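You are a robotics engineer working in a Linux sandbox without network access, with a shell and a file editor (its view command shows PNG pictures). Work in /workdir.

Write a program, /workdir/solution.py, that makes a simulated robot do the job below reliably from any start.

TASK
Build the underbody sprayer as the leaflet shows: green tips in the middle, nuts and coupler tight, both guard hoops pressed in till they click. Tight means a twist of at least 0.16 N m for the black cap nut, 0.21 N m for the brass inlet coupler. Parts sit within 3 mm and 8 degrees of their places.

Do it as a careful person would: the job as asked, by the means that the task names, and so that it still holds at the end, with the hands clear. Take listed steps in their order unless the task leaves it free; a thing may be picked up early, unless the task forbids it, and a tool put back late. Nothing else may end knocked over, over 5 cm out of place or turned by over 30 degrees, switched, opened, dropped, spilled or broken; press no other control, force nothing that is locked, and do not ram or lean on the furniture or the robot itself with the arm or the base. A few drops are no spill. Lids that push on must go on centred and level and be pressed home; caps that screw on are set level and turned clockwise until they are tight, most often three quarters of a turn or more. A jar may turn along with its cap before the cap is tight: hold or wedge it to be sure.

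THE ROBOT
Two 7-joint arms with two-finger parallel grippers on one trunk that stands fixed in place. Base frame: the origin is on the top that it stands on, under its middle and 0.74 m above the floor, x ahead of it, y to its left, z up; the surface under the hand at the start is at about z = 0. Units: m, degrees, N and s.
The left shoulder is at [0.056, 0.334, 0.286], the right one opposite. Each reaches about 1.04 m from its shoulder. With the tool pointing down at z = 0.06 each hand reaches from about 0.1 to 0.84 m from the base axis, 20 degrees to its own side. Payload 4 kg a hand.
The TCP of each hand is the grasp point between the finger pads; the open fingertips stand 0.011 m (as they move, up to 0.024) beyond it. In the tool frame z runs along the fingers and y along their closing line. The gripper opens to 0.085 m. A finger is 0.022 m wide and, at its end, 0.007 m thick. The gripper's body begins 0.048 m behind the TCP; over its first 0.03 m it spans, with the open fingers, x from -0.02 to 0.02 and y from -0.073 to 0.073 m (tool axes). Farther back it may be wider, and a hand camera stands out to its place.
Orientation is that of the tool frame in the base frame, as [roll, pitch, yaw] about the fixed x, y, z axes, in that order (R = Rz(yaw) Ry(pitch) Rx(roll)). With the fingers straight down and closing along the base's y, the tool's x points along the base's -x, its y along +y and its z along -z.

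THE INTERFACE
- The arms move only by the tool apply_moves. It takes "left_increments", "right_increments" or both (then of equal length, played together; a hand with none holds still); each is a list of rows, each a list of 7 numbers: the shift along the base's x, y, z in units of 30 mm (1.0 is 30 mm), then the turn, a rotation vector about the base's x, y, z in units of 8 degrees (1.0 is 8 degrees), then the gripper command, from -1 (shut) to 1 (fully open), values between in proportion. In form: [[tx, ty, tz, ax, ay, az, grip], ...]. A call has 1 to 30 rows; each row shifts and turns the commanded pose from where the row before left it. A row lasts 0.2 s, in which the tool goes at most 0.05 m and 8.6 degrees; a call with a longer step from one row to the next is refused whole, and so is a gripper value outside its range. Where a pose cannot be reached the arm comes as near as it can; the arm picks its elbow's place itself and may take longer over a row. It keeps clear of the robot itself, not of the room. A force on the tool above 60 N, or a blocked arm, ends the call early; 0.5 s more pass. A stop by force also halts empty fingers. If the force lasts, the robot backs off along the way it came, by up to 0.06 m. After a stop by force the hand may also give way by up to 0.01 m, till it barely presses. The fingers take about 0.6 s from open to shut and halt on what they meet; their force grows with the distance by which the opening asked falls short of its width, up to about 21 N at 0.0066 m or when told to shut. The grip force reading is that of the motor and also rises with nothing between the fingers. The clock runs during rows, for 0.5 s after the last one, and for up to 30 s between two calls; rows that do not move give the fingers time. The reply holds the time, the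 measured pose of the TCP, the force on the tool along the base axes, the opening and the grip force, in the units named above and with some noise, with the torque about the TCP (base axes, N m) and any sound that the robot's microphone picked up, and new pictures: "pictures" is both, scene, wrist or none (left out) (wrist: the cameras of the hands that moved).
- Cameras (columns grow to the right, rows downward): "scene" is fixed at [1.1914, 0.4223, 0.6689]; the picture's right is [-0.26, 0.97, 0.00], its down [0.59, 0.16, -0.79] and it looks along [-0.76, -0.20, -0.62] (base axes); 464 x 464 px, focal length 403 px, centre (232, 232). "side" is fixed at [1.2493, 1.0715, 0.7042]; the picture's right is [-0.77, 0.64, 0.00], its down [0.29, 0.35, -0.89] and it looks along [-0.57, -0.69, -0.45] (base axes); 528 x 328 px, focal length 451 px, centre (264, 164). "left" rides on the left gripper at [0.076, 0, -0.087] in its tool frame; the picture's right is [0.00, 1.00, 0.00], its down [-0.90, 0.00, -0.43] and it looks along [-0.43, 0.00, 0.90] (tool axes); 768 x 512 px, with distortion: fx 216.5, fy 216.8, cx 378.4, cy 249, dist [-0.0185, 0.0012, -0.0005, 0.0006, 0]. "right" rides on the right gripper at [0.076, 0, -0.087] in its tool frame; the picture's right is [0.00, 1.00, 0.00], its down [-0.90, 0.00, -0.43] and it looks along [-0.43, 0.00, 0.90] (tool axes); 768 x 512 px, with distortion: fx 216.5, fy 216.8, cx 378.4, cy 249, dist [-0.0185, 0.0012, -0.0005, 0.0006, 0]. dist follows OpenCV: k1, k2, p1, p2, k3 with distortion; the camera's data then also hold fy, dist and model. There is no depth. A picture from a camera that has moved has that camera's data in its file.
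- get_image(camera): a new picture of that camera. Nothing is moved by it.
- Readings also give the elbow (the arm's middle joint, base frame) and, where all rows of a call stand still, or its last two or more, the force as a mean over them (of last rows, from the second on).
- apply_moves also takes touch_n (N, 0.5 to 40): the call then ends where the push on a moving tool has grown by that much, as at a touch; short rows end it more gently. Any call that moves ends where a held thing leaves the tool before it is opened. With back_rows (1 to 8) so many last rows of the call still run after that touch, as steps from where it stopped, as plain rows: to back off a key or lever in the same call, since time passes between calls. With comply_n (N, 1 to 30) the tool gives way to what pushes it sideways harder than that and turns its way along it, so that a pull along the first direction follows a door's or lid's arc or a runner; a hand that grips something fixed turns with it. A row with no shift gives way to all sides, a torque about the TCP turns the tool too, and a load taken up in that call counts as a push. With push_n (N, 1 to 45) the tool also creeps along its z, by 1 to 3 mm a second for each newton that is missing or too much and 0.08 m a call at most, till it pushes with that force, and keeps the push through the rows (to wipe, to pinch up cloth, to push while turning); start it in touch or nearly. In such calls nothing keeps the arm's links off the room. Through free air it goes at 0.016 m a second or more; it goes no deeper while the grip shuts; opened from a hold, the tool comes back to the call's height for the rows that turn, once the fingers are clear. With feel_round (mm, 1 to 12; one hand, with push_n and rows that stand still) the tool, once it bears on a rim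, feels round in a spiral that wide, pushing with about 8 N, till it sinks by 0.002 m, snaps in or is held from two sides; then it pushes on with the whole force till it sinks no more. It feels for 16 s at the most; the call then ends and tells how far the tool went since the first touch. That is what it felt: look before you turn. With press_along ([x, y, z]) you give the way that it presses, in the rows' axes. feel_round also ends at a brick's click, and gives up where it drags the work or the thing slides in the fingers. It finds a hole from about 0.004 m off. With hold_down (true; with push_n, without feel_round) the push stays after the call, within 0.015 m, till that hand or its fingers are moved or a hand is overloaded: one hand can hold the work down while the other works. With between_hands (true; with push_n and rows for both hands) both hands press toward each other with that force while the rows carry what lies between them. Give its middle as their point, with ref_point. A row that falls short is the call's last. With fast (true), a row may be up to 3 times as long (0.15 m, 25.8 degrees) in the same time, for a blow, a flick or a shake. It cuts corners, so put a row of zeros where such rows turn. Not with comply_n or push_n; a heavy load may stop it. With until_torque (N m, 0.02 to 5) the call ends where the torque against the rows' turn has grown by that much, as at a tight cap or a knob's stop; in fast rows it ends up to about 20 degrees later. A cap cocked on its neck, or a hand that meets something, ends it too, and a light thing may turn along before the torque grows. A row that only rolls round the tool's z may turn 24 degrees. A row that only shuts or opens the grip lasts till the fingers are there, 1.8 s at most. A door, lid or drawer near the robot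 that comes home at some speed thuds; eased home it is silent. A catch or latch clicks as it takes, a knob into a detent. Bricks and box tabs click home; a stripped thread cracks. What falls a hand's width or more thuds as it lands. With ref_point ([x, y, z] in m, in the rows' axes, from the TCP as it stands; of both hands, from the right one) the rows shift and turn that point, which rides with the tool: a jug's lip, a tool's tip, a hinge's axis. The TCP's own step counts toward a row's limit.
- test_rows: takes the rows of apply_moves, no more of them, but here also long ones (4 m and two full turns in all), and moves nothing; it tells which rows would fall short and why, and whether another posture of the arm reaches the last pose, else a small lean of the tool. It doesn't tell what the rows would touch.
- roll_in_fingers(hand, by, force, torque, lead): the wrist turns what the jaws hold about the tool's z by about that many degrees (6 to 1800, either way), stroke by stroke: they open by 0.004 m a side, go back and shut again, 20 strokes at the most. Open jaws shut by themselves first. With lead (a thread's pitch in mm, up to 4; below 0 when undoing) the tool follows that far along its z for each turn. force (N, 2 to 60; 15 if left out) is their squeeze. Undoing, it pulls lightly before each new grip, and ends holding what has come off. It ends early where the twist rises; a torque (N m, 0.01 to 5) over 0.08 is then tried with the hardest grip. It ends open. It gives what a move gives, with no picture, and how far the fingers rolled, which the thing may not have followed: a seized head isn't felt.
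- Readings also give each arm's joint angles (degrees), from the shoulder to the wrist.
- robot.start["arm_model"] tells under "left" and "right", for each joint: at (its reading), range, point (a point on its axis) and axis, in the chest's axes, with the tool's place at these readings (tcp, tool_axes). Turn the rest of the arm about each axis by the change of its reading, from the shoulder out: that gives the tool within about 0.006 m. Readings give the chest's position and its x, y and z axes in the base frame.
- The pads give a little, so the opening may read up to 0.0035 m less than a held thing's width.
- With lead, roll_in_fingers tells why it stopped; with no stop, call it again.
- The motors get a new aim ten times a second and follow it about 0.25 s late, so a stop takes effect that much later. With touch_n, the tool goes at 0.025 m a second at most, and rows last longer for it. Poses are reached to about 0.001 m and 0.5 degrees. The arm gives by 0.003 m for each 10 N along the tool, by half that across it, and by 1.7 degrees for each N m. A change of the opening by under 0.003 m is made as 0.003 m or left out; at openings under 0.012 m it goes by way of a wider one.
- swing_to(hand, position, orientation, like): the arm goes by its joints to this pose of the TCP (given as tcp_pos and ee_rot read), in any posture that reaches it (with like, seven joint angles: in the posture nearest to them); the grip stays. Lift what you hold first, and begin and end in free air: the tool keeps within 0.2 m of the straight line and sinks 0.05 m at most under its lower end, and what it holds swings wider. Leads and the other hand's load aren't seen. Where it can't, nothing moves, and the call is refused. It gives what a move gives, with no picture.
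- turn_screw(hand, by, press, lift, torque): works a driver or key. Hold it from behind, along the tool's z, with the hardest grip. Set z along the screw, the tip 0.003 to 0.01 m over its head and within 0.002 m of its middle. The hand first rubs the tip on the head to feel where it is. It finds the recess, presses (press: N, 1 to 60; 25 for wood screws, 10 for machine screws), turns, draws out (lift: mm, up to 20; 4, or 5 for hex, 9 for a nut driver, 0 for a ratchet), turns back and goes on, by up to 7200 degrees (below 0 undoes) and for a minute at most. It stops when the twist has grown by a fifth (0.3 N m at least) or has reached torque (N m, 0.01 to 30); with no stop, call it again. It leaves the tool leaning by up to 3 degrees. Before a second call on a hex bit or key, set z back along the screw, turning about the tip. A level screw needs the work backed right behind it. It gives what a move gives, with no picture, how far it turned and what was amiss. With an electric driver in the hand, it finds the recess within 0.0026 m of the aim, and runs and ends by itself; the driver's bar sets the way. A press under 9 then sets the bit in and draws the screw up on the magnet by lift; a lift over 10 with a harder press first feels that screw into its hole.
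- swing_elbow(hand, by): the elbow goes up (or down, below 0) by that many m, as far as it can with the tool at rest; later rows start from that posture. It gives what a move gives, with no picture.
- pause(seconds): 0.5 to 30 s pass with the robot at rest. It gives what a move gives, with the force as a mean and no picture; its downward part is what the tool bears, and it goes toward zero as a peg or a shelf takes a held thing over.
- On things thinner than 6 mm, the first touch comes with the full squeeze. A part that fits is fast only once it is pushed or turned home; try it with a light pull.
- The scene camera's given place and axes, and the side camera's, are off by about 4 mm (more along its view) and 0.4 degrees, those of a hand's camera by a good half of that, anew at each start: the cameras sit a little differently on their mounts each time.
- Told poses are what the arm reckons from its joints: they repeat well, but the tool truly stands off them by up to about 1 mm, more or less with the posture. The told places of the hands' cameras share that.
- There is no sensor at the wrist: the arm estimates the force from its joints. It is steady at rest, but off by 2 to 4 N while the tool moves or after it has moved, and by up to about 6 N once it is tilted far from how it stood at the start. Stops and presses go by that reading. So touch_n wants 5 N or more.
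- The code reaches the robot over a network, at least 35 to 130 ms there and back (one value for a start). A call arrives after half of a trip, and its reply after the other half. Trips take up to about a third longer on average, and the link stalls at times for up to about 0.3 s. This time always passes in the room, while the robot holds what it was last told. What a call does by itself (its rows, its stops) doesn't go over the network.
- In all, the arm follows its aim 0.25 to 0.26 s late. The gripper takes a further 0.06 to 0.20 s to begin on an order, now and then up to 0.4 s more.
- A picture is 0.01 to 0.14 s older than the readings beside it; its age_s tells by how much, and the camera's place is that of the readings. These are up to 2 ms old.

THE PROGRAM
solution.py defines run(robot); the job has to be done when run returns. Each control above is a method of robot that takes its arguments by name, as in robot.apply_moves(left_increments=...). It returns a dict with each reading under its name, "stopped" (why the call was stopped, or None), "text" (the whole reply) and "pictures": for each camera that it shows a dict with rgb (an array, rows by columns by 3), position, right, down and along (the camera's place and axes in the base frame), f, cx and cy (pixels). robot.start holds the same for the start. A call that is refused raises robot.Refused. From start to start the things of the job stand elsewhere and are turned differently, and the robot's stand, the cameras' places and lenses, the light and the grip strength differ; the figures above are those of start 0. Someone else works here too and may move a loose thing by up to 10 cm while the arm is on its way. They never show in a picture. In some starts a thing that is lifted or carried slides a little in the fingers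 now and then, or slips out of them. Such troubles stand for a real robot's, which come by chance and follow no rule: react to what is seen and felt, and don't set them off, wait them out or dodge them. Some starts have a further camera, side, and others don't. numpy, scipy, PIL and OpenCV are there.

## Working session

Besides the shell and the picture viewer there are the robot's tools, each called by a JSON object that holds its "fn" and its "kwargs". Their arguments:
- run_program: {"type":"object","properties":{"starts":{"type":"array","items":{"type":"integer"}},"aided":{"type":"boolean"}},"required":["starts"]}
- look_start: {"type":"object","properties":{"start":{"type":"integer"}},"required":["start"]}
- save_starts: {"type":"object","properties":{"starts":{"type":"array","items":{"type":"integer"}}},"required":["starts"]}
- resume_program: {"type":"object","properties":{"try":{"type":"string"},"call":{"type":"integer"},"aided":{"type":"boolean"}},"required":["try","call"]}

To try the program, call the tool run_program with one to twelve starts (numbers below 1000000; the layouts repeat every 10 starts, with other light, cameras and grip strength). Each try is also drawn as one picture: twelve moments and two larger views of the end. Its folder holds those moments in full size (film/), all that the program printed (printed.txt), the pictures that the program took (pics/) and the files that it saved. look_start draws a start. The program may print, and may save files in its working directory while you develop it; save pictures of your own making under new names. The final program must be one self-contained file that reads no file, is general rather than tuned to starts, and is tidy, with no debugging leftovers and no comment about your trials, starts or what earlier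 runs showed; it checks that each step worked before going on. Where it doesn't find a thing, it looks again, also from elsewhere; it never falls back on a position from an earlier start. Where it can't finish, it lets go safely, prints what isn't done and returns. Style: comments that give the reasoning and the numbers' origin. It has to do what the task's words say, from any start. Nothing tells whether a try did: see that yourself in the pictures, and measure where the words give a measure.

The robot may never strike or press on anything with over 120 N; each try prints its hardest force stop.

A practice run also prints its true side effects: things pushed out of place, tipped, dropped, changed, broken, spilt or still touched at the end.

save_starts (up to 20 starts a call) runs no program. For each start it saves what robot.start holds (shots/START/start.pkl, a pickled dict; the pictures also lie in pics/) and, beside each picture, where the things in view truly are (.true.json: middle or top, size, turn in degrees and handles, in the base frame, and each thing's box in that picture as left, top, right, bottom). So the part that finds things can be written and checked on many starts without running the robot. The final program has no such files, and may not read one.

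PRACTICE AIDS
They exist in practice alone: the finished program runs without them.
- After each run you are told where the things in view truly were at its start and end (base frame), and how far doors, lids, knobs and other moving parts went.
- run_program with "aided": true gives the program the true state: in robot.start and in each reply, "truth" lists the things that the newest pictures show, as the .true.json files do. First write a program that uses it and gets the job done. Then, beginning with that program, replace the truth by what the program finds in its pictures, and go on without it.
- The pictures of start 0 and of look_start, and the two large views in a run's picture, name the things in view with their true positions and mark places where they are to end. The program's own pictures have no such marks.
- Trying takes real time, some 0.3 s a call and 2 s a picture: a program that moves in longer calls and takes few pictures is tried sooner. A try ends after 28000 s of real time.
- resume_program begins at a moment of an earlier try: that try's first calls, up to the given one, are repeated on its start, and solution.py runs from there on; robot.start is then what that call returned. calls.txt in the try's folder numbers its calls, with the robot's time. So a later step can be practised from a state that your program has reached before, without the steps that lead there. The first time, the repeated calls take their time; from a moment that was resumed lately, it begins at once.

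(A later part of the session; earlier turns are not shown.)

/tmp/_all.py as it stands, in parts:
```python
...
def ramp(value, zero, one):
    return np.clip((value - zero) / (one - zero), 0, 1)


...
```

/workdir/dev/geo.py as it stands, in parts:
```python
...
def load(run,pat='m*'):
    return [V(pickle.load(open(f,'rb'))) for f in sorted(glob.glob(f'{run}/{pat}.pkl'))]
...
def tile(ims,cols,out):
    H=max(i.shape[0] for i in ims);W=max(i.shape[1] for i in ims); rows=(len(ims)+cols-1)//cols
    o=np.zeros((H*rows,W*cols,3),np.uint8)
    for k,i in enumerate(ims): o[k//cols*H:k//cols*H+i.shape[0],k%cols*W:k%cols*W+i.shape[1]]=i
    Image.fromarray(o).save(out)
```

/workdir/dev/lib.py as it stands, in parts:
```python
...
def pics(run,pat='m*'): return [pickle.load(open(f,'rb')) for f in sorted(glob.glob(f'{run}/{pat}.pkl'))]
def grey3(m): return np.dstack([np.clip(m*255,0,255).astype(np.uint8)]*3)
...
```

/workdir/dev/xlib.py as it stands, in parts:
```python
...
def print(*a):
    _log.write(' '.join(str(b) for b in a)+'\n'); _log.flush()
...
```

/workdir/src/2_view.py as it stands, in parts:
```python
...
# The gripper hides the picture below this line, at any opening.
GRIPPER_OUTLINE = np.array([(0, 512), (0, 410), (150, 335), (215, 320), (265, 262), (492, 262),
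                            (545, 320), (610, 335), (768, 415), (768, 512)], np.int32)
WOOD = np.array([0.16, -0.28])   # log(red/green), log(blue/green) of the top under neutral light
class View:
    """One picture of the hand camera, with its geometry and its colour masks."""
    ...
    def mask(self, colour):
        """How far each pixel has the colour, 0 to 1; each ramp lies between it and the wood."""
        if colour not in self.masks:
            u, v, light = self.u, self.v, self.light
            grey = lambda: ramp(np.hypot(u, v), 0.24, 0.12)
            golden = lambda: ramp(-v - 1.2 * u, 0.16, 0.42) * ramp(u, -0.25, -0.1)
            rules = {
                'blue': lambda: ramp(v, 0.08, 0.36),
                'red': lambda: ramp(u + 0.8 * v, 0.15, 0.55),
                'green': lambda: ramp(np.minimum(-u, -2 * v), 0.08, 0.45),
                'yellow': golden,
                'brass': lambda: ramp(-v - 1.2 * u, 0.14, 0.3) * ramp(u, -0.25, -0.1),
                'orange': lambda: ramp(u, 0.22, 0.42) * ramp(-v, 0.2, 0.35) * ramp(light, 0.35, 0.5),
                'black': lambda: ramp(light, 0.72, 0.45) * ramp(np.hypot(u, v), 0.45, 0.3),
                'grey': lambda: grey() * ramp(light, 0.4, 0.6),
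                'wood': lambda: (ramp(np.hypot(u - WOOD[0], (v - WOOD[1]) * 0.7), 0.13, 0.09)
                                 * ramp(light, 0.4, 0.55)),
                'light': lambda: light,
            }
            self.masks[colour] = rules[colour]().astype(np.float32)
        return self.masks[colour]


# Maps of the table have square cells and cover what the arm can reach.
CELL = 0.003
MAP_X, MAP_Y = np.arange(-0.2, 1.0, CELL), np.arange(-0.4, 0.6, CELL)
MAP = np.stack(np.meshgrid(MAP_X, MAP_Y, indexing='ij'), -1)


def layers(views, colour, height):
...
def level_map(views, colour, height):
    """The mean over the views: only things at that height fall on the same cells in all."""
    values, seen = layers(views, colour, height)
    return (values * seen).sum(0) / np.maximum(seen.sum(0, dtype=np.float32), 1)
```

```bash
cd /workdir; cat dev/lib.py dev/a_arm_old.py dev/fitbar.py dev/xlib.py dev/geo.py
```

```text
import sys,glob,pickle,time
sys.path.insert(0,'dev')
import numpy as np
np.set_printoptions(precision=3,suppress=True,linewidth=200)
from geo import tile,dots
_src=''.join(open(f).read() for f in sorted(glob.glob('src/[0-9]_*.py')))
open('/tmp/_all.py','w').write(_src)
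exec(compile(_src,'/tmp/_all.py','exec'))
def pics(run,pat='m*'): return [pickle.load(open(f,'rb')) for f in sorted(glob.glob(f'{run}/{pat}.pkl'))]
def grey3(m): return np.dstack([np.clip(m*255,0,255).astype(np.uint8)]*3)
def truths(P):
    T={}
    for p in P:
        for t in p['truth'] or []: T[(t['name'],tuple(t['centre']))]=t
    return list(T.values())
import numpy as np
from scipy.spatial.transform import Rotation
MM = 0.001
UP = np.array([0.0, 0.0, 1.0])
def rot(yaw, tilt=0.0, roll=0.0):
    return Rotation.from_euler('xyz', [180 + roll, -tilt, yaw], degrees=True).as_matrix()
def wrap(a): return (a + 180) % 360 - 180
class Arm:
    def __init__(s, robot):
        s.robot=robot; s.reply=robot.start; s.opening=0.085
    @property
    def pose(s):
        r,p,y=s.reply['left_ee_rot']; return np.r_[s.reply['left_tcp_pos'],y,-p,wrap(r-180)]
    def play(s,steps,**kw):
        g=s.opening/0.0425-1
        rows=[[float(a) for a in np.r_[st[:3]/0.03,st[3:]/8,g]] for st in np.array(steps,float)]
        for i in range(0,len(rows),30):
            s.reply=s.robot.apply_moves(left_increments=rows[i:i+30],**kw)
            if s.reply['stopped']: break
        return s.reply['stopped']
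    def move(s,*goals,step=0.045,turn=8.0,opening=None,rest=0,**kw):
        if opening is not None: s.opening=opening
        a=s.pose; steps=[]
        for b in goals:
            b=np.r_[b,np.zeros(6-len(b))]
            n=int(max(1,np.ceil(np.linalg.norm(b[:3]-a[:3])/step),np.ceil(np.linalg.norm(b[3:]-a[3:])/turn)))
            P=np.linspace(a,b,n+1)
            for p,q in zip(P,P[1:]): steps.append(np.r_[q[:3]-p[:3],Rotation.from_matrix(rot(*q[3:])@rot(*p[3:]).T).as_rotvec(degrees=True)])
            steps.append(np.zeros(6)); a=b
        return s.play(steps[:-1]+[np.zeros(6)]*rest,**kw)
import sys; sys.path.insert(0,'dev')
from geo import *
from scipy.sparse import lil_matrix
run='runs/004_start0'
Vs=load(run)
mask=np.full((512,768),255,np.uint8); 
cv2.fillPoly(mask,[np.array([[0,512],[0,470],[150,345],[215,335],[270,275],[310,275],[310,370],[285,400],[480,400],[445,370],[445,275],[480,275],[540,335],[600,345],[768,480],[768,512]])],0)
mask[:6]=0;mask[:,:6]=0;mask[:,-6:]=0
for v in Vs:
    g=v.rgb.astype(np.float32); v.L=cv2.GaussianBlur(g.mean(2),(0,0),.5)
G0=dict(x=390,y=210,yaw=179,p1=43.3,p2=130,py=-11,iy=45,pz=78,rb=7.5,sx=178,sy=46,sz=45,rs=5.5,rso=10.5,fz=33,fl=66,fw=13,szo=46,fx=178)
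names=list(G0)
def curves(g):
    R=Rot.from_euler('z',g['yaw'],degrees=True).as_matrix(); o=np.array([g['x'],g['y'],0])
    out=[]
    for x,y in [(g['p1'],g['py']),(-g['p1'],g['py']),(g['p2'],g['py']),(-g['p2'],g['py']),(0,g['iy'])]:
        c=np.array([x,y,g['pz']]); P=circ(c,g['rb'],n=24); out.append((P,(P-c)/g['rb'],0))
    for a in (1,-1):
        for b in (1,-1):
            c=np.array([a*g['sx'],b*g['sy'],g['sz']]); P=circ(c,g['rs'],n=24); out.append((P,(P-c)/g['rs'],1))
            c=np.array([a*g['sx'],b*g['sy'],g['szo']]); P=circ(c,g['rso'],n=24); out.append((P,(P-c)/g['rso'],2))
        for b in (1,-1):
            t=np.linspace(-.9,.9,8); P=np.c_[a*g['fx']+t*g['fw'],t*0+b*g['fl'],t*0+g['fz']]; out.append((P,np.tile([0,b,0],(8,1)),3))
            t=np.linspace(-.95,.95,20); P=np.c_[t*0+a*g['fx']+b*g['fw'],t*g['fl'],t*0+g['fz']]; out.append((P,np.tile([b,0,0],(20,1)),3))
    P=np.vstack([c[0] for c in out]);N=np.vstack([c[1] for c in out]);k=np.concatenate([[c[2]]*len(c[0]) for c in out])
    return (P@R.T+o)/1000,N@R.T,k
def measure(v,P,N,k,rng):
    uv=v.proj(P); tn=v.proj(P+np.cross([0,0,1],N)*1e-4)-uv; n=np.c_[tn[:,1],-tn[:,0]]; n/=np.linalg.norm(n,axis=1)[:,None]+1e-12
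    n*=np.sign(((v.proj(P+N*1e-4)-uv)*n).sum(1))[:,None]
    d=P-v.t; d/=np.linalg.norm(d,axis=1)[:,None]
    ok=(uv[:,0]>6)&(uv[:,0]<761)&(uv[:,1]>6)&(uv[:,1]<505)&(d[:,2]<-.5)&(np.linalg.norm(P-v.t,axis=1)<.3)
    ok[ok]&=mask[uv[ok,1].astype(int),uv[ok,0].astype(int)]>0
    ok&=(k<2)|((d*N).sum(1)>0.1)
    s=np.arange(-rng-1,rng+1.01,.25); Q=uv[:,None]+s[None,:,None]*n[:,None]
    L=map_coordinates(v.L,[Q[...,1],Q[...,0]],order=1,mode='nearest')
    g=L[:,4:]-L[:,:-4]; s2=s[2:-2]; i=np.clip(g.argmax(1),2,g.shape[1]-3); a=np.arange(len(g))
    w=np.maximum(np.stack([g[a,i+j] for j in range(-2,3)],1),0)**2+1e-9; off=(w*np.stack([s2[i+j] for j in range(-2,3)],1)).sum(1)/w.sum(1)
    ok&=(g[a,i]>np.where(k<2,8,20))
    return np.flatnonzero(ok),(uv+off[:,None]*n)[ok],n[ok]
use=[i for i in range(len(Vs)) if i<24 or i>29]
x=np.r_[[G0[n] for n in names],[2.293,-0.456,-2.038,-1.919,-3.077,-0.018],np.zeros(6*len(use))]; ng=len(names)
def setv(x):
    for j,i in enumerate(use): Vs[i].set(x[ng:ng+6],x[ng+6+6*j:ng+12+6*j])
for rng in (4,3,2,1.5,1.5):
    setv(x); P,N,k=curves(dict(zip(names,x))); M=[measure(Vs[i],P,N,k,rng) for i in use]
    def res(x):
        setv(x); P,N,k=curves(dict(zip(names,x)))
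        return np.concatenate([((Vs[i].proj(P[m[0]])-m[1])*m[2]).sum(1)/.5 for i,m in zip(use,M)]+[(x[ng+6:].reshape(-1,6)/[.4,.4,.4,1,1,1]).ravel()])
    n=sum(len(m[0]) for m in M); S=lil_matrix((n+6*len(use),len(x))); q=0
    for j,m in enumerate(M): S[q:q+len(m[0]),:ng+6]=1; S[q:q+len(m[0]),ng+6+6*j:ng+12+6*j]=1; q+=len(m[0])
    for j in range(6*len(use)): S[n+j,ng+6+j]=1
    r=least_squares(res,x,jac_sparsity=S,loss='soft_l1',max_nfev=15,x_scale='jac'); x=r.x
    print(n,np.median(abs(r.fun[:n]))*.5,{a:round(float(b),2) for a,b in zip(names,x)},x[ng:ng+6])
for j,i in enumerate(use): print(i,Vs[i].T,len(M[j][0]),x[ng+6+6*j:ng+12+6*j])
setv(x)
for i in range(len(Vs)):
    if i not in use: Vs[i].set(x[ng:ng+6])
pickle.dump(([(v.R,v.t) for v in Vs],dict(zip(names,x)),x[ng:ng+6]),open(run+'/fit.pk','wb'))
import numpy as np, pickle, time
from scipy.spatial.transform import Rotation as Rot
def Rof(e): return Rot.from_euler('xyz', e, degrees=True).as_matrix()
def Rz(d): return Rot.from_euler('z', d, degrees=True).as_matrix()
def Ry(d): return Rot.from_euler('y', d, degrees=True).as_matrix()
def Rx(d): return Rot.from_euler('x', d, degrees=True).as_matrix()
DOWN = Rof([180,0,180])
CAMP = np.array([0.076,0,-0.087])
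class X:
    def __init__(s, robot):
        s.r=robot; s.last=robot.start; s.grip={'left':1.0,'right':1.0}; s.n=0
    def pos(s,h='left'): return np.array(s.last[h+'_tcp_pos'])
    def rot(s,h='left'): return Rof(s.last[h+'_ee_rot'])
    def show(s,tag,h='left'):
        l=s.last
        print(tag,'t',l['time_s'],'p',l[h+'_tcp_pos'],'r',l[h+'_ee_rot'],'F',l[h+'_ft_force'],'M',l[h+'_moment'],'w',l[h+'_grip_width'],'gf',l[h+'_gripper_force'],'J',l[h+'_joint angles'],'STOP',l['stopped'])
        keys=set(l.keys())
        for line in l['text'].split('\n'):
            k=line.split(':')[0]
            if 'joints allow' not in line and not (k.startswith('left_') or k.startswith('right_') or k.startswith('chest') or k=='time_s'): print('     >',line[:400])
    def go(s,p=None,R=None,h='left',g=None,step=0.04,astep=8.0,hold=0,tag='go',**kw):
        if g is not None: s.grip[h]=g
        p0=s.pos(h);R0=s.rot(h)
        p=p0 if p is None else np.array(p,float); R=R0 if R is None else R
        d=p-p0; rv=Rot.from_matrix(R@R0.T).as_rotvec(degrees=True)
        n=int(max(1,np.ceil(np.linalg.norm(d)/step),np.ceil(np.linalg.norm(rv)/astep)))
        rows=[list(d/n/0.03)+list(rv/n/8)+[s.grip[h]]]*n+[[0]*6+[s.grip[h]]]*hold
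        while rows:
            s.last=s.r.apply_moves(**{h+'_increments':[[float(x) for x in r] for r in rows[:30]]},**kw); rows=rows[30:]
            if s.last['stopped']: break
        s.show(tag,h); return s.last
    def rows(s,rows,h='left',tag='rows',**kw):
        s.last=s.r.apply_moves(**{h+'_increments':[[float(x) for x in r] for r in rows]},**kw); s.grip[h]=rows[-1][6]; s.show(tag,h); return s.last
    def snap(s,name,cam='left'):
        r=s.r.get_image(camera=cam)
        d=dict(r['pictures'][cam]); d['read']={k:v for k,v in r.items() if k not in('pictures','text','truth')}; d['truth']=r.get('truth')
        pickle.dump(d,open(name+'.pkl','wb'))
        from PIL import Image
        Image.fromarray(d['rgb']).save(name+'.png')
        return d
    def cam_at(s,c,R,h='left',**kw):
        return s.go(np.array(c)-R@CAMP,R,h=h,**kw)
def fk(model,q,chest=(0,0,0.2858)):
    R=np.eye(3); t=np.zeros(3); pts=[]
    for a,p,q0,qq in zip(model['axis'],model['point'],model['at'],q):
        a=np.array(a);p=np.array(p)
        pts.append(R@p+t+chest)
        Ri=Rot.from_rotvec(a/np.linalg.norm(a)*(qq-q0),degrees=True).as_matrix()
        t=t+R@(p-Ri@p); R=R@Ri
    return R@np.array(model['tcp'])+t+chest, R@np.array(model['tool_axes']).T, np.array(pts)
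def eul(R): return [float(a) for a in Rot.from_matrix(R).as_euler('xyz',degrees=True)]
def swing(x,h,q):
    p,R,_=fk(x.r.start['arm_model'][h],q)
    x.last=x.r.swing_to(hand=h,position=[float(a) for a in p],orientation=eul(R),like=[float(a) for a in q]); x.show('swing',h)
def tool(yaw,tilt=0):
    # yaw: azimuth of tool x (camera side); tilt>0: fingers lean toward camera side
    return Rz(yaw)@Ry(-tilt)@Rx(180)
def park(x):
    p=x.pos('right'); x.go([p[0],p[1],0.42],h='right')
    swing(x,'right',[20,-5,0,95,0,90,135])
_log=open('log.txt','w')
def print(*a):
    _log.write(' '.join(str(b) for b in a)+'\n'); _log.flush()
def G(w): return w/0.085*2-1
BO=np.array([.39016,.20889,0]); BR=Rz(179.22)
def port(x,y,z=78): return BO+BR@np.array([x,y,z])/1000
import pickle,glob,numpy as np,cv2,sys
from scipy.spatial.transform import Rotation as Rot
from scipy.optimize import least_squares
from scipy.ndimage import map_coordinates
from PIL import Image
np.set_printoptions(precision=3,suppress=True,linewidth=200)
class V:
    def __init__(s,p):
        s.p=p; s.rgb=p['rgb']; s.C=Rot.from_matrix(np.array([p['right'],p['down'],p['along']]).T).as_matrix(); s.T=np.array(p['position']); s.set(np.zeros(6))
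    def set(s,m,e=None):
        s.R=s.C@Rot.from_rotvec(m[3:6]/1000).as_matrix(); s.t=s.T+s.C@m[:3]/1000
        if e is not None: s.R=Rot.from_rotvec(e[3:]/1000).as_matrix()@s.R; s.t=s.t+e[:3]/1000
    def proj(s,X):
        c=(np.asarray(X)-s.t)@s.R; z=np.maximum(c[...,2],1e-3); x=c[...,0]/z;y=c[...,1]/z; r2=np.minimum(x*x+y*y,6); k1,k2,p1,p2,k3=s.p['dist']
        f=1+r2*(k1+r2*(k2+r2*k3))
        return np.stack([s.p['f']*(x*f+2*p1*x*y+p2*(r2+2*x*x))+s.p['cx'], s.p['fy']*(y*f+p1*(r2+2*y*y)+2*p2*x*y)+s.p['cy']],-1)
    def ray(s,uv):
        K=np.array([[s.p['f'],0,s.p['cx']],[0,s.p['fy'],s.p['cy']],[0,0,1]])
        n=cv2.undistortPoints(np.array(uv,float).reshape(-1,1,2),K,s.p['dist'])[:,0]
        return np.c_[n,np.ones(len(n))]@s.R.T
    def onz(s,uv,z):
        d=s.ray(uv); return s.t+d*((z-s.t[2])/d[:,2])[:,None]
def load(run,pat='m*'):
    return [V(pickle.load(open(f,'rb'))) for f in sorted(glob.glob(f'{run}/{pat}.pkl'))]
def virt(v,c,axis,half=0.03,n=420,gamma=1):
    """picture re-rendered looking straight at c, axis upward; returns image, projector"""
    c=np.array(c,float); z=c-v.t; z/=np.linalg.norm(z); x=np.cross(z,axis); x/=np.linalg.norm(x); y=np.cross(z,x)
    g=(np.arange(n)-n/2+.5)/n*2*half
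    X=c+g[None,:,None]*x+g[:,None,None]*y
    uv=v.proj(X).astype(np.float32)
    im=cv2.remap(v.rgb,uv[...,0],uv[...,1],cv2.INTER_CUBIC)
    im=((im/255.)**gamma*255).astype(np.uint8)
    D=np.linalg.norm(c-v.t)
    def pr(P):
        q=np.asarray(P)-v.t; return np.stack([q@x,q@y],-1)/(q@z)[...,None]*D/(2*half)*n+n/2-.5
    return im,pr
def circ(c,r,axis=(0,0,1),n=48):
    a=np.array(axis,float); a/=np.linalg.norm(a); u=np.cross(a,[1,0,0] if abs(a[0])<.9 else [0,1,0]); u/=np.linalg.norm(u); w=np.cross(a,u)
    t=np.linspace(0,2*np.pi,n,endpoint=False)[:,None]
    return np.array(c)+r*(np.cos(t)*u+np.sin(t)*w)
def dots(im,uv,col=(255,0,255),r=1):
    for p in uv.reshape(-1,2):
        if np.all(abs(p)<5000): cv2.circle(im,(int(p[0]*16),int(p[1]*16)),r*16,col,-1,cv2.LINE_AA,4)
def tile(ims,cols,out):
    H=max(i.shape[0] for i in ims);W=max(i.shape[1] for i in ims); rows=(len(ims)+cols-1)//cols
    o=np.zeros((H*rows,W*cols,3),np.uint8)
    for k,i in enumerate(ims): o[k//cols*H:k//cols*H+i.shape[0],k%cols*W:k%cols*W+i.shape[1]]=i
    Image.fromarray(o).save(out)
```

View /workdir/start0/pics/000_scene.png

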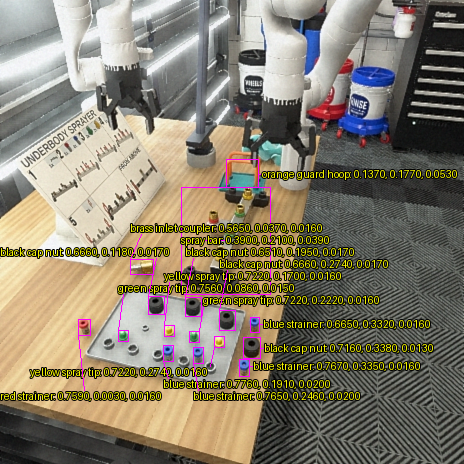

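```bash
cd /workdir; cat truth_list.py; for s in 0 1 2 3 5 6 7 8 9 14; do echo == $s; python3 truth_list.py $s | cut -c1-150; done | head -230
```

```text
import json,glob,sys,pickle
def things(s):
    out={}
    for f in glob.glob(f'shots/{s}/pics/*.true.json'):
        for t in json.load(open(f))['things']:
            out[(t['name'],tuple(t['centre']))]=t
    return sorted(out.values(),key=lambda t:t['name'])
if __name__=='__main__':
  for s in sys.argv[1:]:
    d=pickle.load(open(f'shots/{s}/start.pkl','rb'))
    print('== start',s,'L',d['left_tcp_pos'],d['left_ee_rot'],'R',d['right_tcp_pos'],d['right_ee_rot'],list(d['pictures']), d['arm_model']['left']['point'][0], d['chest position'])
    for t in things(s): print('  ',t['name'],t['centre'],t['yaw'],t['tilt'],t['foot_top_z'], {k:v for k,v in t.items() if k not in ('name','centre','yaw','tilt','foot_top_z','size','box')} or '')
== 0
== start 0 L [0.438, 0.3221, 0.2634] [180.0, 0.1, -179.9] R [0.3744, -0.0375, 0.2775] [180.0, 0.0, 180.0] ['scene', 'right', 'left', 'side'] [0.06, 0.
   black cap nut [0.666, 0.274, 0.017] -90.0 0 [0.004, 0.029] 
   black cap nut [0.716, 0.338, 0.013] 39.0 0 [0.0, 0.025] 
   black cap nut [0.651, 0.195, 0.017] -46.0 0 [0.004, 0.029] 
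   black cap nut [0.666, 0.118, 0.017] -90.0 0 [0.004, 0.029] 
   blue strainer [0.767, 0.335, 0.016] 61.0 0 [0.0, 0.031] 
   blue strainer [0.665, 0.332, 0.016] 132.0 0 [0.0, 0.031] 
   blue strainer [0.776, 0.191, 0.02] -173.0 0 [0.004, 0.035] 
   blue strainer [0.765, 0.246, 0.02] 151.0 0 [0.004, 0.035] 
   brass inlet coupler [0.565, 0.037, 0.016] -64.0 90 [0.0, 0.032] 
   green spray tip [0.722, 0.222, 0.016] -90.0 0 [0.005, 0.027] 
   green spray tip [0.756, 0.086, 0.015] -4.0 0 [0.004, 0.026] 
   orange guard hoop [0.137, 0.177, 0.053] -175.0 0 [0.004, 0.102] 
   red strainer [0.759, 0.003, 0.016] 93.0 0 [0.0, 0.031] 
   spray bar [0.39, 0.21, 0.039] 179.0 0 [0.0, 0.078] 
   yellow spray tip [0.722, 0.274, 0.016] -90.0 0 [0.005, 0.027] 
   yellow spray tip [0.722, 0.17, 0.016] -90.0 0 [0.005, 0.027] 
== 1
== start 1 L [0.3866, 0.25, 0.3376] [-180.0, 0.1, -180.0] R [0.3759, -0.0151, 0.36] [-180.0, 0.0, -180.0] ['scene', 'right', 'left', 'side'] [0.06, 0.
   black cap nut [0.635, 0.343, 0.013] 124.0 0 [0.0, 0.025] 
   black cap nut [0.652, 0.285, 0.017] 163.0 0 [0.004, 0.029] 
   black cap nut [0.666, 0.17, 0.017] -90.0 0 [0.004, 0.029] 
   black cap nut [0.666, 0.118, 0.017] -90.0 0 [0.004, 0.029] 
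   blue strainer [0.778, 0.274, 0.02] -90.0 0 [0.004, 0.035] 
   blue strainer [0.64, 0.23, 0.02] 53.0 0 [0.004, 0.035] 
   blue strainer [0.781, 0.328, 0.016] -93.0 0 [0.0, 0.031] 
   blue strainer [0.756, 0.181, 0.02] 62.0 0 [0.004, 0.035] 
   brass inlet coupler [0.571, 0.063, 0.016] 113.0 90 [0.0, 0.032] 
   green spray tip [0.734, 0.243, 0.012] -154.0 105 [0.001, 0.024] 
   green spray tip [0.743, 0.102, 0.015] 158.0 0 [0.004, 0.026] 
   orange guard hoop [0.138, 0.147, 0.053] 171.0 0 [0.004, 0.102] 
   red strainer [0.769, -0.004, 0.016] -65.0 0 [0.0, 0.031] 
   spray bar [0.405, 0.18, 0.039] -179.0 0 [0.0, 0.078] 
   yellow spray tip [0.743, 0.34, 0.011] 161.0 0 [0.0, 0.022] 
   yellow spray tip [0.722, 0.17, 0.016] -90.0 0 [0.005, 0.027] 
== 2
== start 2 L [0.4991, 0.4078, 0.2621] [180.0, 0.0, 180.0] R [0.3736, -0.0443, 0.3536] [-180.0, 0.0, -180.0] ['scene', 'right', 'left', 'side'] [0.06, 
   black cap nut [0.666, 0.274, 0.017] -90.0 0 [0.004, 0.029] 
   black cap nut [0.666, 0.325, 0.013] -90.0 0 [0.0, 0.025] 
   black cap nut [0.666, 0.17, 0.017] -90.0 0 [0.004, 0.029] 
   black cap nut [0.666, 0.118, 0.017] -90.0 0 [0.004, 0.029] 
   blue strainer [0.778, 0.274, 0.02] -90.0 0 [0.004, 0.035] 
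   blue strainer [0.739, 0.342, 0.016] -130.0 0 [0.0, 0.031] 
   blue strainer [0.778, 0.17, 0.02] -90.0 0 [0.004, 0.035] 
   blue strainer [0.778, 0.118, 0.02] -90.0 0 [0.004, 0.035] 
   brass inlet coupler [0.595, 0.03, 0.016] -23.0 90 [0.0, 0.032] 
   green spray tip [0.722, 0.222, 0.016] -90.0 0 [0.005, 0.027] 
   green spray tip [0.722, 0.118, 0.016] -90.0 0 [0.005, 0.027] 
   orange guard hoop [0.14, 0.162, 0.053] 177.0 0 [0.004, 0.102] 
   red strainer [0.755, 0.043, 0.02] -135.0 0 [0.004, 0.035] 
   spray bar [0.392, 0.236, 0.039] 18.0 0 [0.0, 0.078] 
   yellow spray tip [0.722, 0.274, 0.016] -90.0 0 [0.005, 0.027] 
   yellow spray tip [0.722, 0.17, 0.016] -90.0 0 [0.005, 0.027] 
== 3
== start 3 L [0.4605, 0.3442, 0.3117] [-179.6, 0.0, -179.9] R [0.3741, -0.039, 0.2968] [-180.0, 0.0, 180.0] ['scene', 'right', 'left', 'side'] [0.06, 
   black cap nut [0.664, 0.264, 0.017] -88.0 0 [0.004, 0.029] 
   black cap nut [0.666, 0.212, 0.017] -88.0 0 [0.004, 0.029] 
   black cap nut [0.668, 0.16, 0.017] -88.0 0 [0.004, 0.029] 
   black cap nut [0.669, 0.108, 0.017] -88.0 0 [0.004, 0.029] 
   blue strainer [0.752, 0.263, 0.02] 4.0 0 [0.004, 0.035] 
   blue strainer [0.778, 0.216, 0.02] -88.0 0 [0.004, 0.035] 
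   blue strainer [0.78, 0.164, 0.02] -88.0 0 [0.004, 0.035] 
   blue strainer [0.781, 0.112, 0.02] -88.0 0 [0.004, 0.035] 
   brass inlet coupler [0.684, 0.005, 0.017] -97.0 88 [0.0, 0.034] 
   green spray tip [0.722, 0.214, 0.016] -88.0 0 [0.005, 0.027] 
   green spray tip [0.756, 0.053, 0.015] 22.0 0 [0.004, 0.026] 
   orange guard hoop [0.144, 0.173, 0.053] -167.0 0 [0.004, 0.102] 
   red strainer [0.778, 0.326, 0.016] 24.0 0 [0.0, 0.031] 
   spray bar [0.41, 0.117, 0.039] -177.0 0 [0.0, 0.078] 
   yellow spray tip [0.714, 0.279, 0.015] -168.0 66 [-0.001, 0.03] 
   yellow spray tip [0.724, 0.162, 0.016] -88.0 0 [0.005, 0.027] 
== 5
== start 5 L [0.4763, 0.4717, 0.3231] [180.0, 0.0, 180.0] R [0.3728, -0.0503, 0.2968] [-180.0, 0.0, -180.0] ['scene', 'right', 'left', 'side'] [0.06, 
   black cap nut [0.666, 0.274, 0.017] -90.0 0 [0.004, 0.029] 
   black cap nut [0.674, 0.339, 0.013] 132.0 0 [0.0, 0.025] 
   black cap nut [0.666, 0.17, 0.017] -90.0 0 [0.004, 0.029] 
   black cap nut [0.666, 0.118, 0.017] -90.0 0 [0.004, 0.029] 
   blue strainer [0.684, 0.216, 0.02] 35.0 0 [0.004, 0.035] 
   blue strainer [0.728, 0.321, 0.016] -60.0 0 [0.0, 0.031] 
   blue strainer [0.77, 0.155, 0.02] 90.0 0 [0.004, 0.035] 
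   blue strainer [0.778, 0.118, 0.02] -90.0 0 [0.004, 0.035] 
   brass inlet coupler [0.693, -0.069, 0.016] -95.0 90 [0.0, 0.032] 
   green spray tip [0.754, 0.215, 0.015] -86.0 0 [0.004, 0.026] 
   green spray tip [0.722, 0.118, 0.016] -90.0 0 [0.005, 0.027] 
   orange guard hoop [0.139, 0.176, 0.053] 174.0 0 [0.004, 0.102] 
   red strainer [0.778, 0.066, 0.02] -90.0 0 [0.004, 0.035] 
   spray bar [0.401, 0.284, 0.039] 9.0 0 [0.0, 0.078] 
   yellow spray tip [0.722, 0.274, 0.016] -90.0 0 [0.005, 0.027] 
   yellow spray tip [0.722, 0.17, 0.016] -90.0 0 [0.005, 0.027] 
== 6
== start 6 L [0.376, 0.266, 0.342] [-179.9, 0.0, -179.9] R [0.4446, -0.1166, 0.3337] [180.0, 0.0, -180.0] ['scene', 'right', 'left', 'side'] [0.06, 0.
   black cap nut [0.666, 0.274, 0.017] -90.0 0 [0.004, 0.029] 
   black cap nut [0.666, 0.222, 0.017] -90.0 0 [0.004, 0.029] 
   black cap nut [0.666, 0.17, 0.017] -90.0 0 [0.004, 0.029] 
   black cap nut [0.666, 0.118, 0.017] -90.0 0 [0.004, 0.029] 
   blue strainer [0.707, 0.33, 0.016] 89.0 0 [0.0, 0.031] 
   blue strainer [0.778, 0.222, 0.02] -90.0 0 [0.004, 0.035] 
   blue strainer [0.778, 0.17, 0.02] -90.0 0 [0.004, 0.035] 
   blue strainer [0.762, 0.132, 0.02] -152.0 0 [0.004, 0.035] 
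   brass inlet coupler [0.707, 0.091, 0.02] 123.0 90 [-0.003, 0.043] 
   green spray tip [0.739, 0.242, 0.012] 155.0 105 [-0.001, 0.026] 
   green spray tip [0.722, 0.119, 0.016] -90.0 0 [0.005, 0.027] 
   orange guard hoop [0.153, 0.158, 0.053] -171.0 0 [0.004, 0.102] 
   red strainer [0.776, 0.091, 0.02] 32.0 0 [0.004, 0.035] 
   spray bar [0.416, 0.072, 0.039] 176.0 0 [0.0, 0.078] 
   yellow spray tip [0.646, 0.341, 0.011] 131.0 0 [0.0, 0.022] 
   yellow spray tip [0.722, 0.17, 0.016] -90.0 0 [0.005, 0.027] 
== 7
== start 7 L [0.4721, 0.5223, 0.3499] [-180.0, 0.0, -180.0] R [0.3727, -0.048, 0.3378] [-179.9, -0.1, -180.0] ['scene', 'right', 'left', 'side'] [0.06
   black cap nut [0.576, 0.282, 0.017] -57.0 0 [0.004, 0.029] 
   black cap nut [0.566, 0.222, 0.017] -90.0 0 [0.004, 0.029] 
   black cap nut [0.566, 0.17, 0.017] -90.0 0 [0.004, 0.029] 
   black cap nut [0.566, 0.118, 0.017] -90.0 0 [0.004, 0.029] 
   blue strainer [0.678, 0.274, 0.02] -90.0 0 [0.004, 0.035] 
   blue strainer [0.662, 0.332, 0.016] 1.0 0 [0.0, 0.031] 
   blue strainer [0.553, 0.336, 0.016] 114.0 0 [0.0, 0.031] 
   blue strainer [0.613, 0.333, 0.016] 76.0 0 [0.0, 0.031] 
   brass inlet coupler [0.48, 0.062, 0.016] -20.0 90 [0.0, 0.032] 
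   green spray tip [0.641, 0.225, 0.015] 109.0 0 [0.004, 0.026] 
   green spray tip [0.628, 0.098, 0.015] 108.0 0 [0.004, 0.026] 
   orange guard hoop [0.043, 0.191, 0.053] -172.0 0 [0.004, 0.102] 
   red strainer [0.678, 0.066, 0.02] -90.0 0 [0.004, 0.035] 
   spray bar [0.295, 0.188, 0.039] -174.0 0 [0.0, 0.078] 
   yellow spray tip [0.622, 0.274, 0.016] -90.0 0 [0.005, 0.027] 
   yellow spray tip [0.622, 0.17, 0.016] -90.0 0 [0.005, 0.027] 
== 8
== start 8 L [0.5031, 0.4687, 0.3105] [-180.0, 0.1, 179.9] R [0.3762, 0.0007, 0.3333] [-180.0, 0.0, 180.0] ['scene', 'right', 'left', 'side'] [0.06, 0
   black cap nut [0.785, 0.342, 0.013] 6.0 0 [0.0, 0.025] 
   black cap nut [0.666, 0.222, 0.017] -90.0 0 [0.004, 0.029] 
   black cap nut [0.666, 0.17, 0.017] -90.0 0 [0.004, 0.029] 
   black cap nut [0.666, 0.118, 0.017] -90.0 0 [0.004, 0.029] 
   blue strainer [0.761, 0.297, 0.02] 65.0 0 [0.004, 0.035] 
   blue strainer [0.653, 0.32, 0.016] 69.0 0 [0.0, 0.031] 
   blue strainer [0.785, 0.0, 0.016] -60.0 0 [0.0, 0.031] 
   blue strainer [0.778, 0.118, 0.02] -90.0 0 [0.004, 0.035] 
   brass inlet coupler [0.653, 0.0, 0.016] 8.0 90 [0.0, 0.032] 
   green spray tip [0.713, 0.186, 0.012] 120.0 105 [-0.001, 0.026] 
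   green spray tip [0.746, 0.111, 0.015] -84.0 0 [0.004, 0.026] 
   orange guard hoop [0.136, 0.134, 0.053] 170.0 0 [0.004, 0.102] 
   red strainer [0.758, 0.218, 0.02] 171.0 0 [0.004, 0.035] 
   spray bar [0.405, 0.258, 0.039] -17.0 0 [0.0, 0.078] 
   yellow spray tip [0.722, 0.274, 0.016] -90.0 0 [0.005, 0.027] 
   yellow spray tip [0.707, 0.163, 0.015] 143.0 0 [0.004, 0.026] 
== 9
== start 9 L [0.4055, 0.4664, 0.297] [180.0, 0.0, 180.0] R [0.3741, -0.0374, 0.3269] [180.0, 0.0, -180.0] ['scene', 'right', 'left', 'side'] [0.06, 0.
   black cap nut [0.705, 0.328, 0.013] -89.0 0 [0.0, 0.025] 
   black cap nut [0.666, 0.222, 0.017] -90.0 0 [0.004, 0.029] 
   black cap nut [0.666, 0.17, 0.017] -90.0 0 [0.004, 0.029] 
   black cap nut [0.666, 0.118, 0.017] -90.0 0 [0.004, 0.029] 
   blue strainer [0.75, 0.328, 0.016] 102.0 0 [0.0, 0.031] 
   blue strainer [0.756, 0.24, 0.02] 12.0 0 [0.004, 0.035] 
   blue strainer [0.77, 0.005, 0.009] 166.0 83 [-0.007, 0.024] 
   blue strainer [0.778, 0.118, 0.02] -90.0 0 [0.004, 0.035] 
   brass inlet coupler [0.541, 0.059, 0.016] 167.0 90 [0.0, 0.032] 
   green spray tip [0.722, 0.222, 0.016] -90.0 0 [0.005, 0.027] 
   green spray tip [0.742, 0.089, 0.015] 19.0 0 [0.004, 0.026] 
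   orange guard hoop [0.152, 0.185, 0.053] 174.0 0 [0.004, 0.102] 
   red strainer [0.655, 0.342, 0.016] 137.0 0 [0.0, 0.031] 
   spray bar [0.404, 0.198, 0.039] 172.0 0 [0.0, 0.078] 
   yellow spray tip [0.722, 0.274, 0.016] -90.0 0 [0.005, 0.027] 
   yellow spray tip [0.722, 0.17, 0.016] -90.0 0 [0.005, 0.027] 
== 14
== start 14 L [0.4521, 0.301, 0.3368] [179.8, 0.0, -180.0] R [0.3755, -0.0176, 0.2627] [-179.9, 0.0, -180.0] ['scene', 'right', 'left', 'side'] [0.06,
   black cap nut [0.666, 0.274, 0.017] -90.0 0 [0.004, 0.029] 
   black cap nut [0.666, 0.222, 0.017] -90.0 0 [0.004, 0.029] 
   black cap nut [0.666, 0.17, 0.017] -90.0 0 [0.004, 0.029] 
   black cap nut [0.666, 0.118, 0.017] -90.0 0 [0.004, 0.029] 
   blue strainer [0.787, 0.338, 0.016] -14.0 0 [0.0, 0.031] 
   blue strainer [0.75, 0.256, 0.02] -116.0 0 [0.004, 0.035] 
   blue strainer [0.769, 0.135, 0.02] -27.0 0 [0.004, 0.035] 
   blue strainer [0.635, 0.321, 0.016] -28.0 0 [0.0, 0.031] 
   brass inlet coupler [0.665, -0.077, 0.016] -24.0 90 [0.0, 0.032] 
   green spray tip [0.722, 0.222, 0.016] -90.0 0 [0.005, 0.027] 
   green spray tip [0.722, 0.118, 0.016] -90.0 0 [0.005, 0.027] 
   orange guard hoop [0.154, 0.162, 0.053] 173.0 0 [0.004, 0.102] 
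   red strainer [0.788, 0.007, 0.016] 8.0 0 [0.0, 0.031] 
   spray bar [0.408, 0.187, 0.039] -9.0 0 [0.0, 0.078] 
   yellow spray tip [0.747, 0.317, 0.011] 8.0 0 [0.0, 0.022] 
   yellow spray tip [0.722, 0.17, 0.016] -90.0 0 [0.005, 0.027] 
```

```bash
cd /workdir; cat dev/e5.py | head -60; cat dev/mont.py; ls runs/006_start27; python3 dev/mont.py v/a.png 3 0.66 - runs/006_start27/m0[0-8].png
```

```text
def run(robot):
    x=X(robot)
    for tq in (.2,.2,.3,.5):
        x.last=robot.roll_in_fingers(hand='left',by=720,lead=3,torque=tq,force=20); x.show('roll %g'%tq); x.snap('r%d'%(x.n)); x.n+=1
    x.grip['left']=G(.042)
    # slow twist, reading the moment
    x.rows([[0]*6+[-1]],tag='shut')
    for i in range(8): x.rows([[0,0,0,0,0,-2/8,-1],[0]*6+[-1],[0]*6+[-1]],tag='twist')
    x.go(g=G(.045),hold=2); x.go(x.pos()+[0,0,.1]); x.snap('r9')
    # hoop
    R=tool(-85,-12); c=np.array([.137,.177,.097]); p=c-R[:,2]*.016
    x.go([.3,.2,.22],R,g=G(.035)); x.go(p+[0,0,.05],hold=2); x.snap('h0'); x.go(p,step=.015); x.go(p); x.rows([[0]*6+[-1]],tag='shut'); x.snap('h1')
    x.go(p+[0,0,.03],step=.01); x.go(p+[0,0,.11]); x.snap('h2')
    R=tool(-90.78,-12); c=port(-178,0,44+93); p=c-R[:,2]*.016
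    x.go(p+[0,0,.07],R); x.go(p+[0,0,.01]); x.go(p+[0,0,.003],hold=2); x.snap('h3')
    for i in range(9): x.rows([[0,0,-.1,0,0,0,-1],[0]*6+[-1],[0]*6+[-1]],tag='press',touch_n=30)
    x.snap('h4')
    x.go(g=G(.035),hold=2); x.go(p+[0,0,.06]); x.snap('h5')
import sys
from PIL import Image
def mont(files,out,cols=2,scale=1.0,crop=None):
    ims=[Image.open(f).convert('RGB') for f in files]
    if crop: ims=[i.crop(crop) for i in ims]
    ims=[i.resize((int(i.size[0]*scale),int(i.size[1]*scale)),Image.LANCZOS) for i in ims]
    W=max(i.size[0] for i in ims);H=max(i.size[1] for i in ims)
    rows=(len(ims)+cols-1)//cols
    o=Image.new('RGB',(W*cols,H*rows))
    for k,i in enumerate(ims): o.paste(i,((k%cols)*W,(k//cols)*H))
    o.save(out)
if __name__=='__main__':
    out,cols,scale,crop=sys.argv[1:5]
    mont(sys.argv[5:],out,int(cols),float(scale),None if crop=='-' else tuple(map(int,crop.split(','))))
calls.txt
film
film.png
m00.pkl
m00.png
m01.pkl
m01.png
m02.pkl
m02.png
m03.pkl
m03.png
m04.pkl
m04.png
m05.pkl
m05.png
m06.pkl
m06.png
m07.pkl
m07.png
m08.pkl
m08.png
m09.pkl
m09.png
pics
printed.txt
solution.py
```

View /workdir/v/a.png

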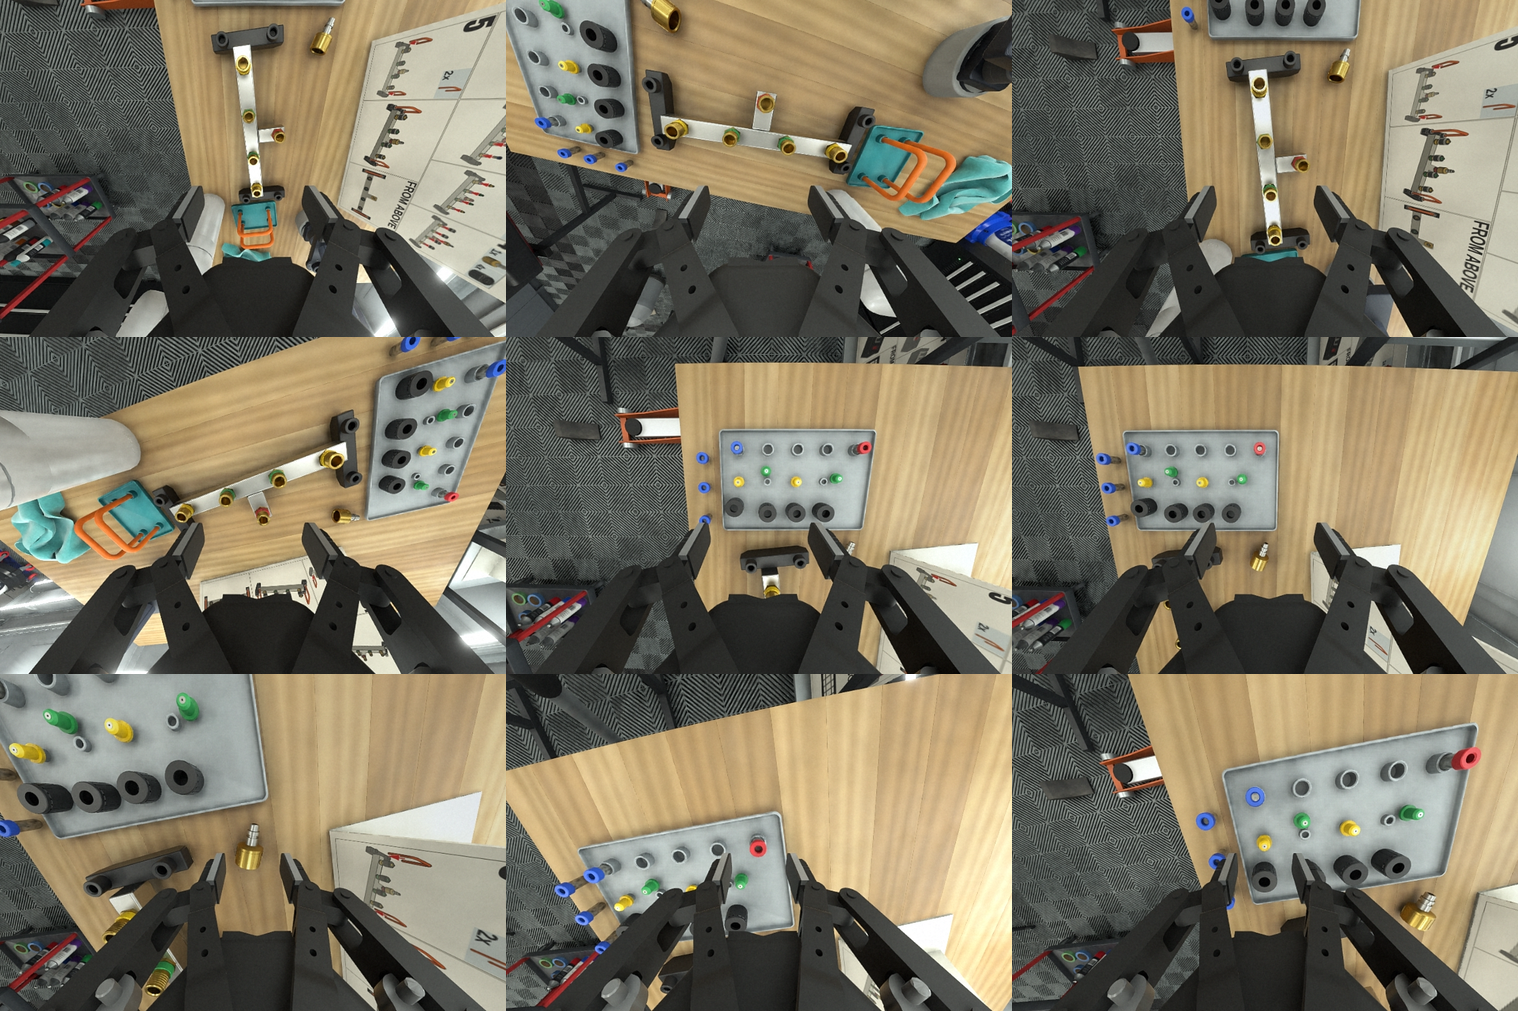

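```bash
cd /workdir; sed -n '/^def run/,$p' runs/006_start27/solution.py; cat runs/006_start27/calls.txt | head -40; sed -n '/^def run/,$p' runs/005_start0/solution.py
```

```text
def run(robot):
    x=X(robot); t0=time.time()
    th={}
    for t in robot.start['truth']: th[(t['name'],tuple(t['centre']))]=t
    th=list(th.values())
    d=[[0,0,(0.40-x.pos(h)[2])/4/.03,0,0,0,1] for h in ('left','right')]
    x.last=robot.apply_moves(left_increments=[[float(a) for a in d[0]]]*4,right_increments=[[float(a) for a in d[1]]]*4); x.show('up'); x.show('up','right')
    swing(x,'right',[20,-5,0,95,0,90,135])
    swing(x,'left',[20,2,0,110,0,68,-20])
    k=0
    def look(p,R,**kw):
        nonlocal k
        x.go(p,R,**kw); x.snap('m%02d'%k); k+=1
    look([.30,.2,.27],tool(0,0))
    bar=[t for t in th if t['name']=='spray bar'][0]; b=np.array(bar['centre'])
    look([b[0],b[1]+.02,.2],tool(-75,0)); look([b[0],b[1]+.02,.2],tool(0,15)); look([b[0],b[1]+.02,.2],tool(75,0))
    tx=np.median([t['centre'][0] for t in th if 'tip' in t['name']])
    look([tx-.04,.24,.17],tool(0,15)); look([tx-.04,.06,.17],tool(0,15))
    parts=[t for t in th if t['name'] not in('spray bar','orange guard hoop')]
    sel=[t for t in parts if t['tilt']>10]+[[t for t in parts if n in t['name']][0] for n in ('red','nut','yellow')]
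    sel.sort(key=lambda t:t['centre'][1])
    for t in sel:
        c=np.array(t['centre']); R=tool(-10,22 if c[0]>.7 else 8); p=np.array([c[0],c[1],.06])-R[:,2]*.024
        look(p,R,g=G(.05))
    x.go([.5,.2,.2],tool(0,0),g=1)
    print('wall',time.time()-t0)
1 1.4 s apply_moves
2 3.6 s swing_to
3 11.2 s swing_to
4 12.2 s apply_moves
5 12.3 s get_image
6 15.1 s apply_moves
7 15.2 s get_image
8 18.0 s apply_moves
9 18.1 s get_image
10 21.0 s apply_moves
11 21.1 s get_image
12 23.9 s apply_moves
13 24.0 s get_image
14 26.6 s apply_moves
15 26.7 s get_image
16 29.1 s apply_moves
17 29.2 s get_image
18 31.3 s apply_moves
19 31.4 s get_image
20 33.4 s apply_moves
21 33.5 s get_image
22 34.7 s apply_moves
23 34.8 s get_image
24 36.6 s apply_moves
def run(robot):
    x=X(robot)
    for i in range(4):
        x.last=robot.pause(seconds=.5); x.show('pause')
    park(x)
    x.go([0.45,0.33,0.3])
    swing(x,'left',[0,25,0,85,0,70,0])
    P=port(-132,-12)
    R=pick(x,[.665,.332],.022,.019,0,0,'s')
    x.go(P+[0,0,.022+.024+.01],hold=2); x.snap('s_3')
    x.go(P+[0,0,.022+.024+.002],step=.005,hold=2); x.snap('s_4')
    x.go(P+[0,0,.024+.002],step=.004,touch_n=6,hold=2); x.snap('s_5')
    x.go(g=G(.03),hold=3); x.snap('s_6')
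    x.go(P+[0,0,.09]); x.snap('s_7')
    R=pick(x,[.722,.274],.005+.010,.012,0,0,'t')
    x.go(P+[0,0,.007+.010+.024+.01],hold=2); x.snap('t_3')
    x.go(P+[0,0,.007+.010+.024+.002],step=.005,hold=2); x.snap('t_4')
    x.go(P+[0,0,.007+.010+.024-.008],step=.002,touch_n=6,hold=2); x.snap('t_5')
    x.go(g=G(.03),hold=3); x.snap('t_6')
    x.go(P+[0,0,.1]); x.snap('t_7')
    R=pick(x,[.666,.274],.004+.006,.032,0,0,'n')
    x.go(P+[0,0,.023+.006+.023+.01],hold=2); x.snap('n_3')
    x.go(P+[0,0,.023+.006+.023+.002],step=.005,hold=2); x.snap('n_4')
    x.go(P+[0,0,.006+.023-.008],step=.003,touch_n=6,hold=2); x.snap('n_5')
    for i in range(5):
        x.rows([[0,0,0,0,0,-15/8,-1]]*6,until_torque=.2,push_n=5); x.snap('n_6%d'%i)
        x.go(g=G(.042),hold=2)
        x.go(R=R,astep=20)
        x.rows([[0]*6+[-1]],tag='shut')
```

```bash
cd /workdir; python3 - <<'E'
import pickle
a,g,m=pickle.load(open('runs/004_start0/fit.pk','rb')); print({k:round(float(v),2) for k,v in g.items()},m)
E
python3 - <<'E'
import re
s=open('/workdir/src/2_view.py').read()
s=s.replace("""GRIPPER_OUTLINE = np.array([(0, 512), (0, 410), (150, 335), (215, 320), (265, 262), (492, 262),
                            (545, 320), (610, 335), (768, 415), (768, 512)], np.int32)""","""GRIPPER_OUTLINE = np.array([(0, 512), (0, 460), (150, 335), (212, 325), (268, 265), (490, 265),
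                            (543, 325), (607, 335), (768, 465), (768, 512)], np.int32)""")
s=s.replace("""                'black': lambda: ramp(light, 0.72, 0.45) * ramp(np.hypot(u, v), 0.45, 0.3),
""","""                'black': self.blackness,
""")
s=s.replace("""        return self.masks[colour]
""","""        return self.masks[colour]

    def blackness(self):
        \"\"\"A nut's top shines half as bright as the tray round it, but unlike wood has no hue.\"\"\"
        around = cv2.morphologyEx(self.light, cv2.MORPH_CLOSE, np.ones((101, 101), np.uint8))
        light = self.light / np.clip(around, 0.75, 1.3)
        return np.maximum(ramp(light, 0.84, 0.66) * ramp(np.hypot(self.u, self.v), 0.24, 0.14),
                          ramp(light, 0.45, 0.3))
""")
open('/workdir/src/2_view.py','w').write(s)
E
cat > /tmp/t.py <<'E'
exec(open('dev/lib.py').read())
ims=[]
for s in (26,27):
    P=pics(f'runs/006_start{s}'); V=[View(p,np.zeros(6)) for p in P[:6]]
    for col,h in (('black',.03),('grey',.05),('brass',.07),('wood',0)):
        ims.append(grey3(level_map(V,col,h))[::-1,::-1].copy())
tile(ims,4,'v/a.png')
E
python3 /tmp/t.py
```

```text
{'x': 390.16, 'y': 208.89, 'yaw': 179.22, 'p1': 46.0, 'p2': 131.86, 'py': -12.02, 'iy': 45.85, 'pz': 77.04, 'rb': 7.95, 'sx': 177.81, 'sy': 45.08, 'sz': 42.38, 'rs': 5.84, 'rso': 11.22, 'fz': 29.03, 'fl': 65.71, 'fw': 12.83, 'szo': 43.21, 'fx': 177.79} [ 1.88997077 -0.03495421 -2.07091892 -1.30982335 -2.04811898 -0.25231424]
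```

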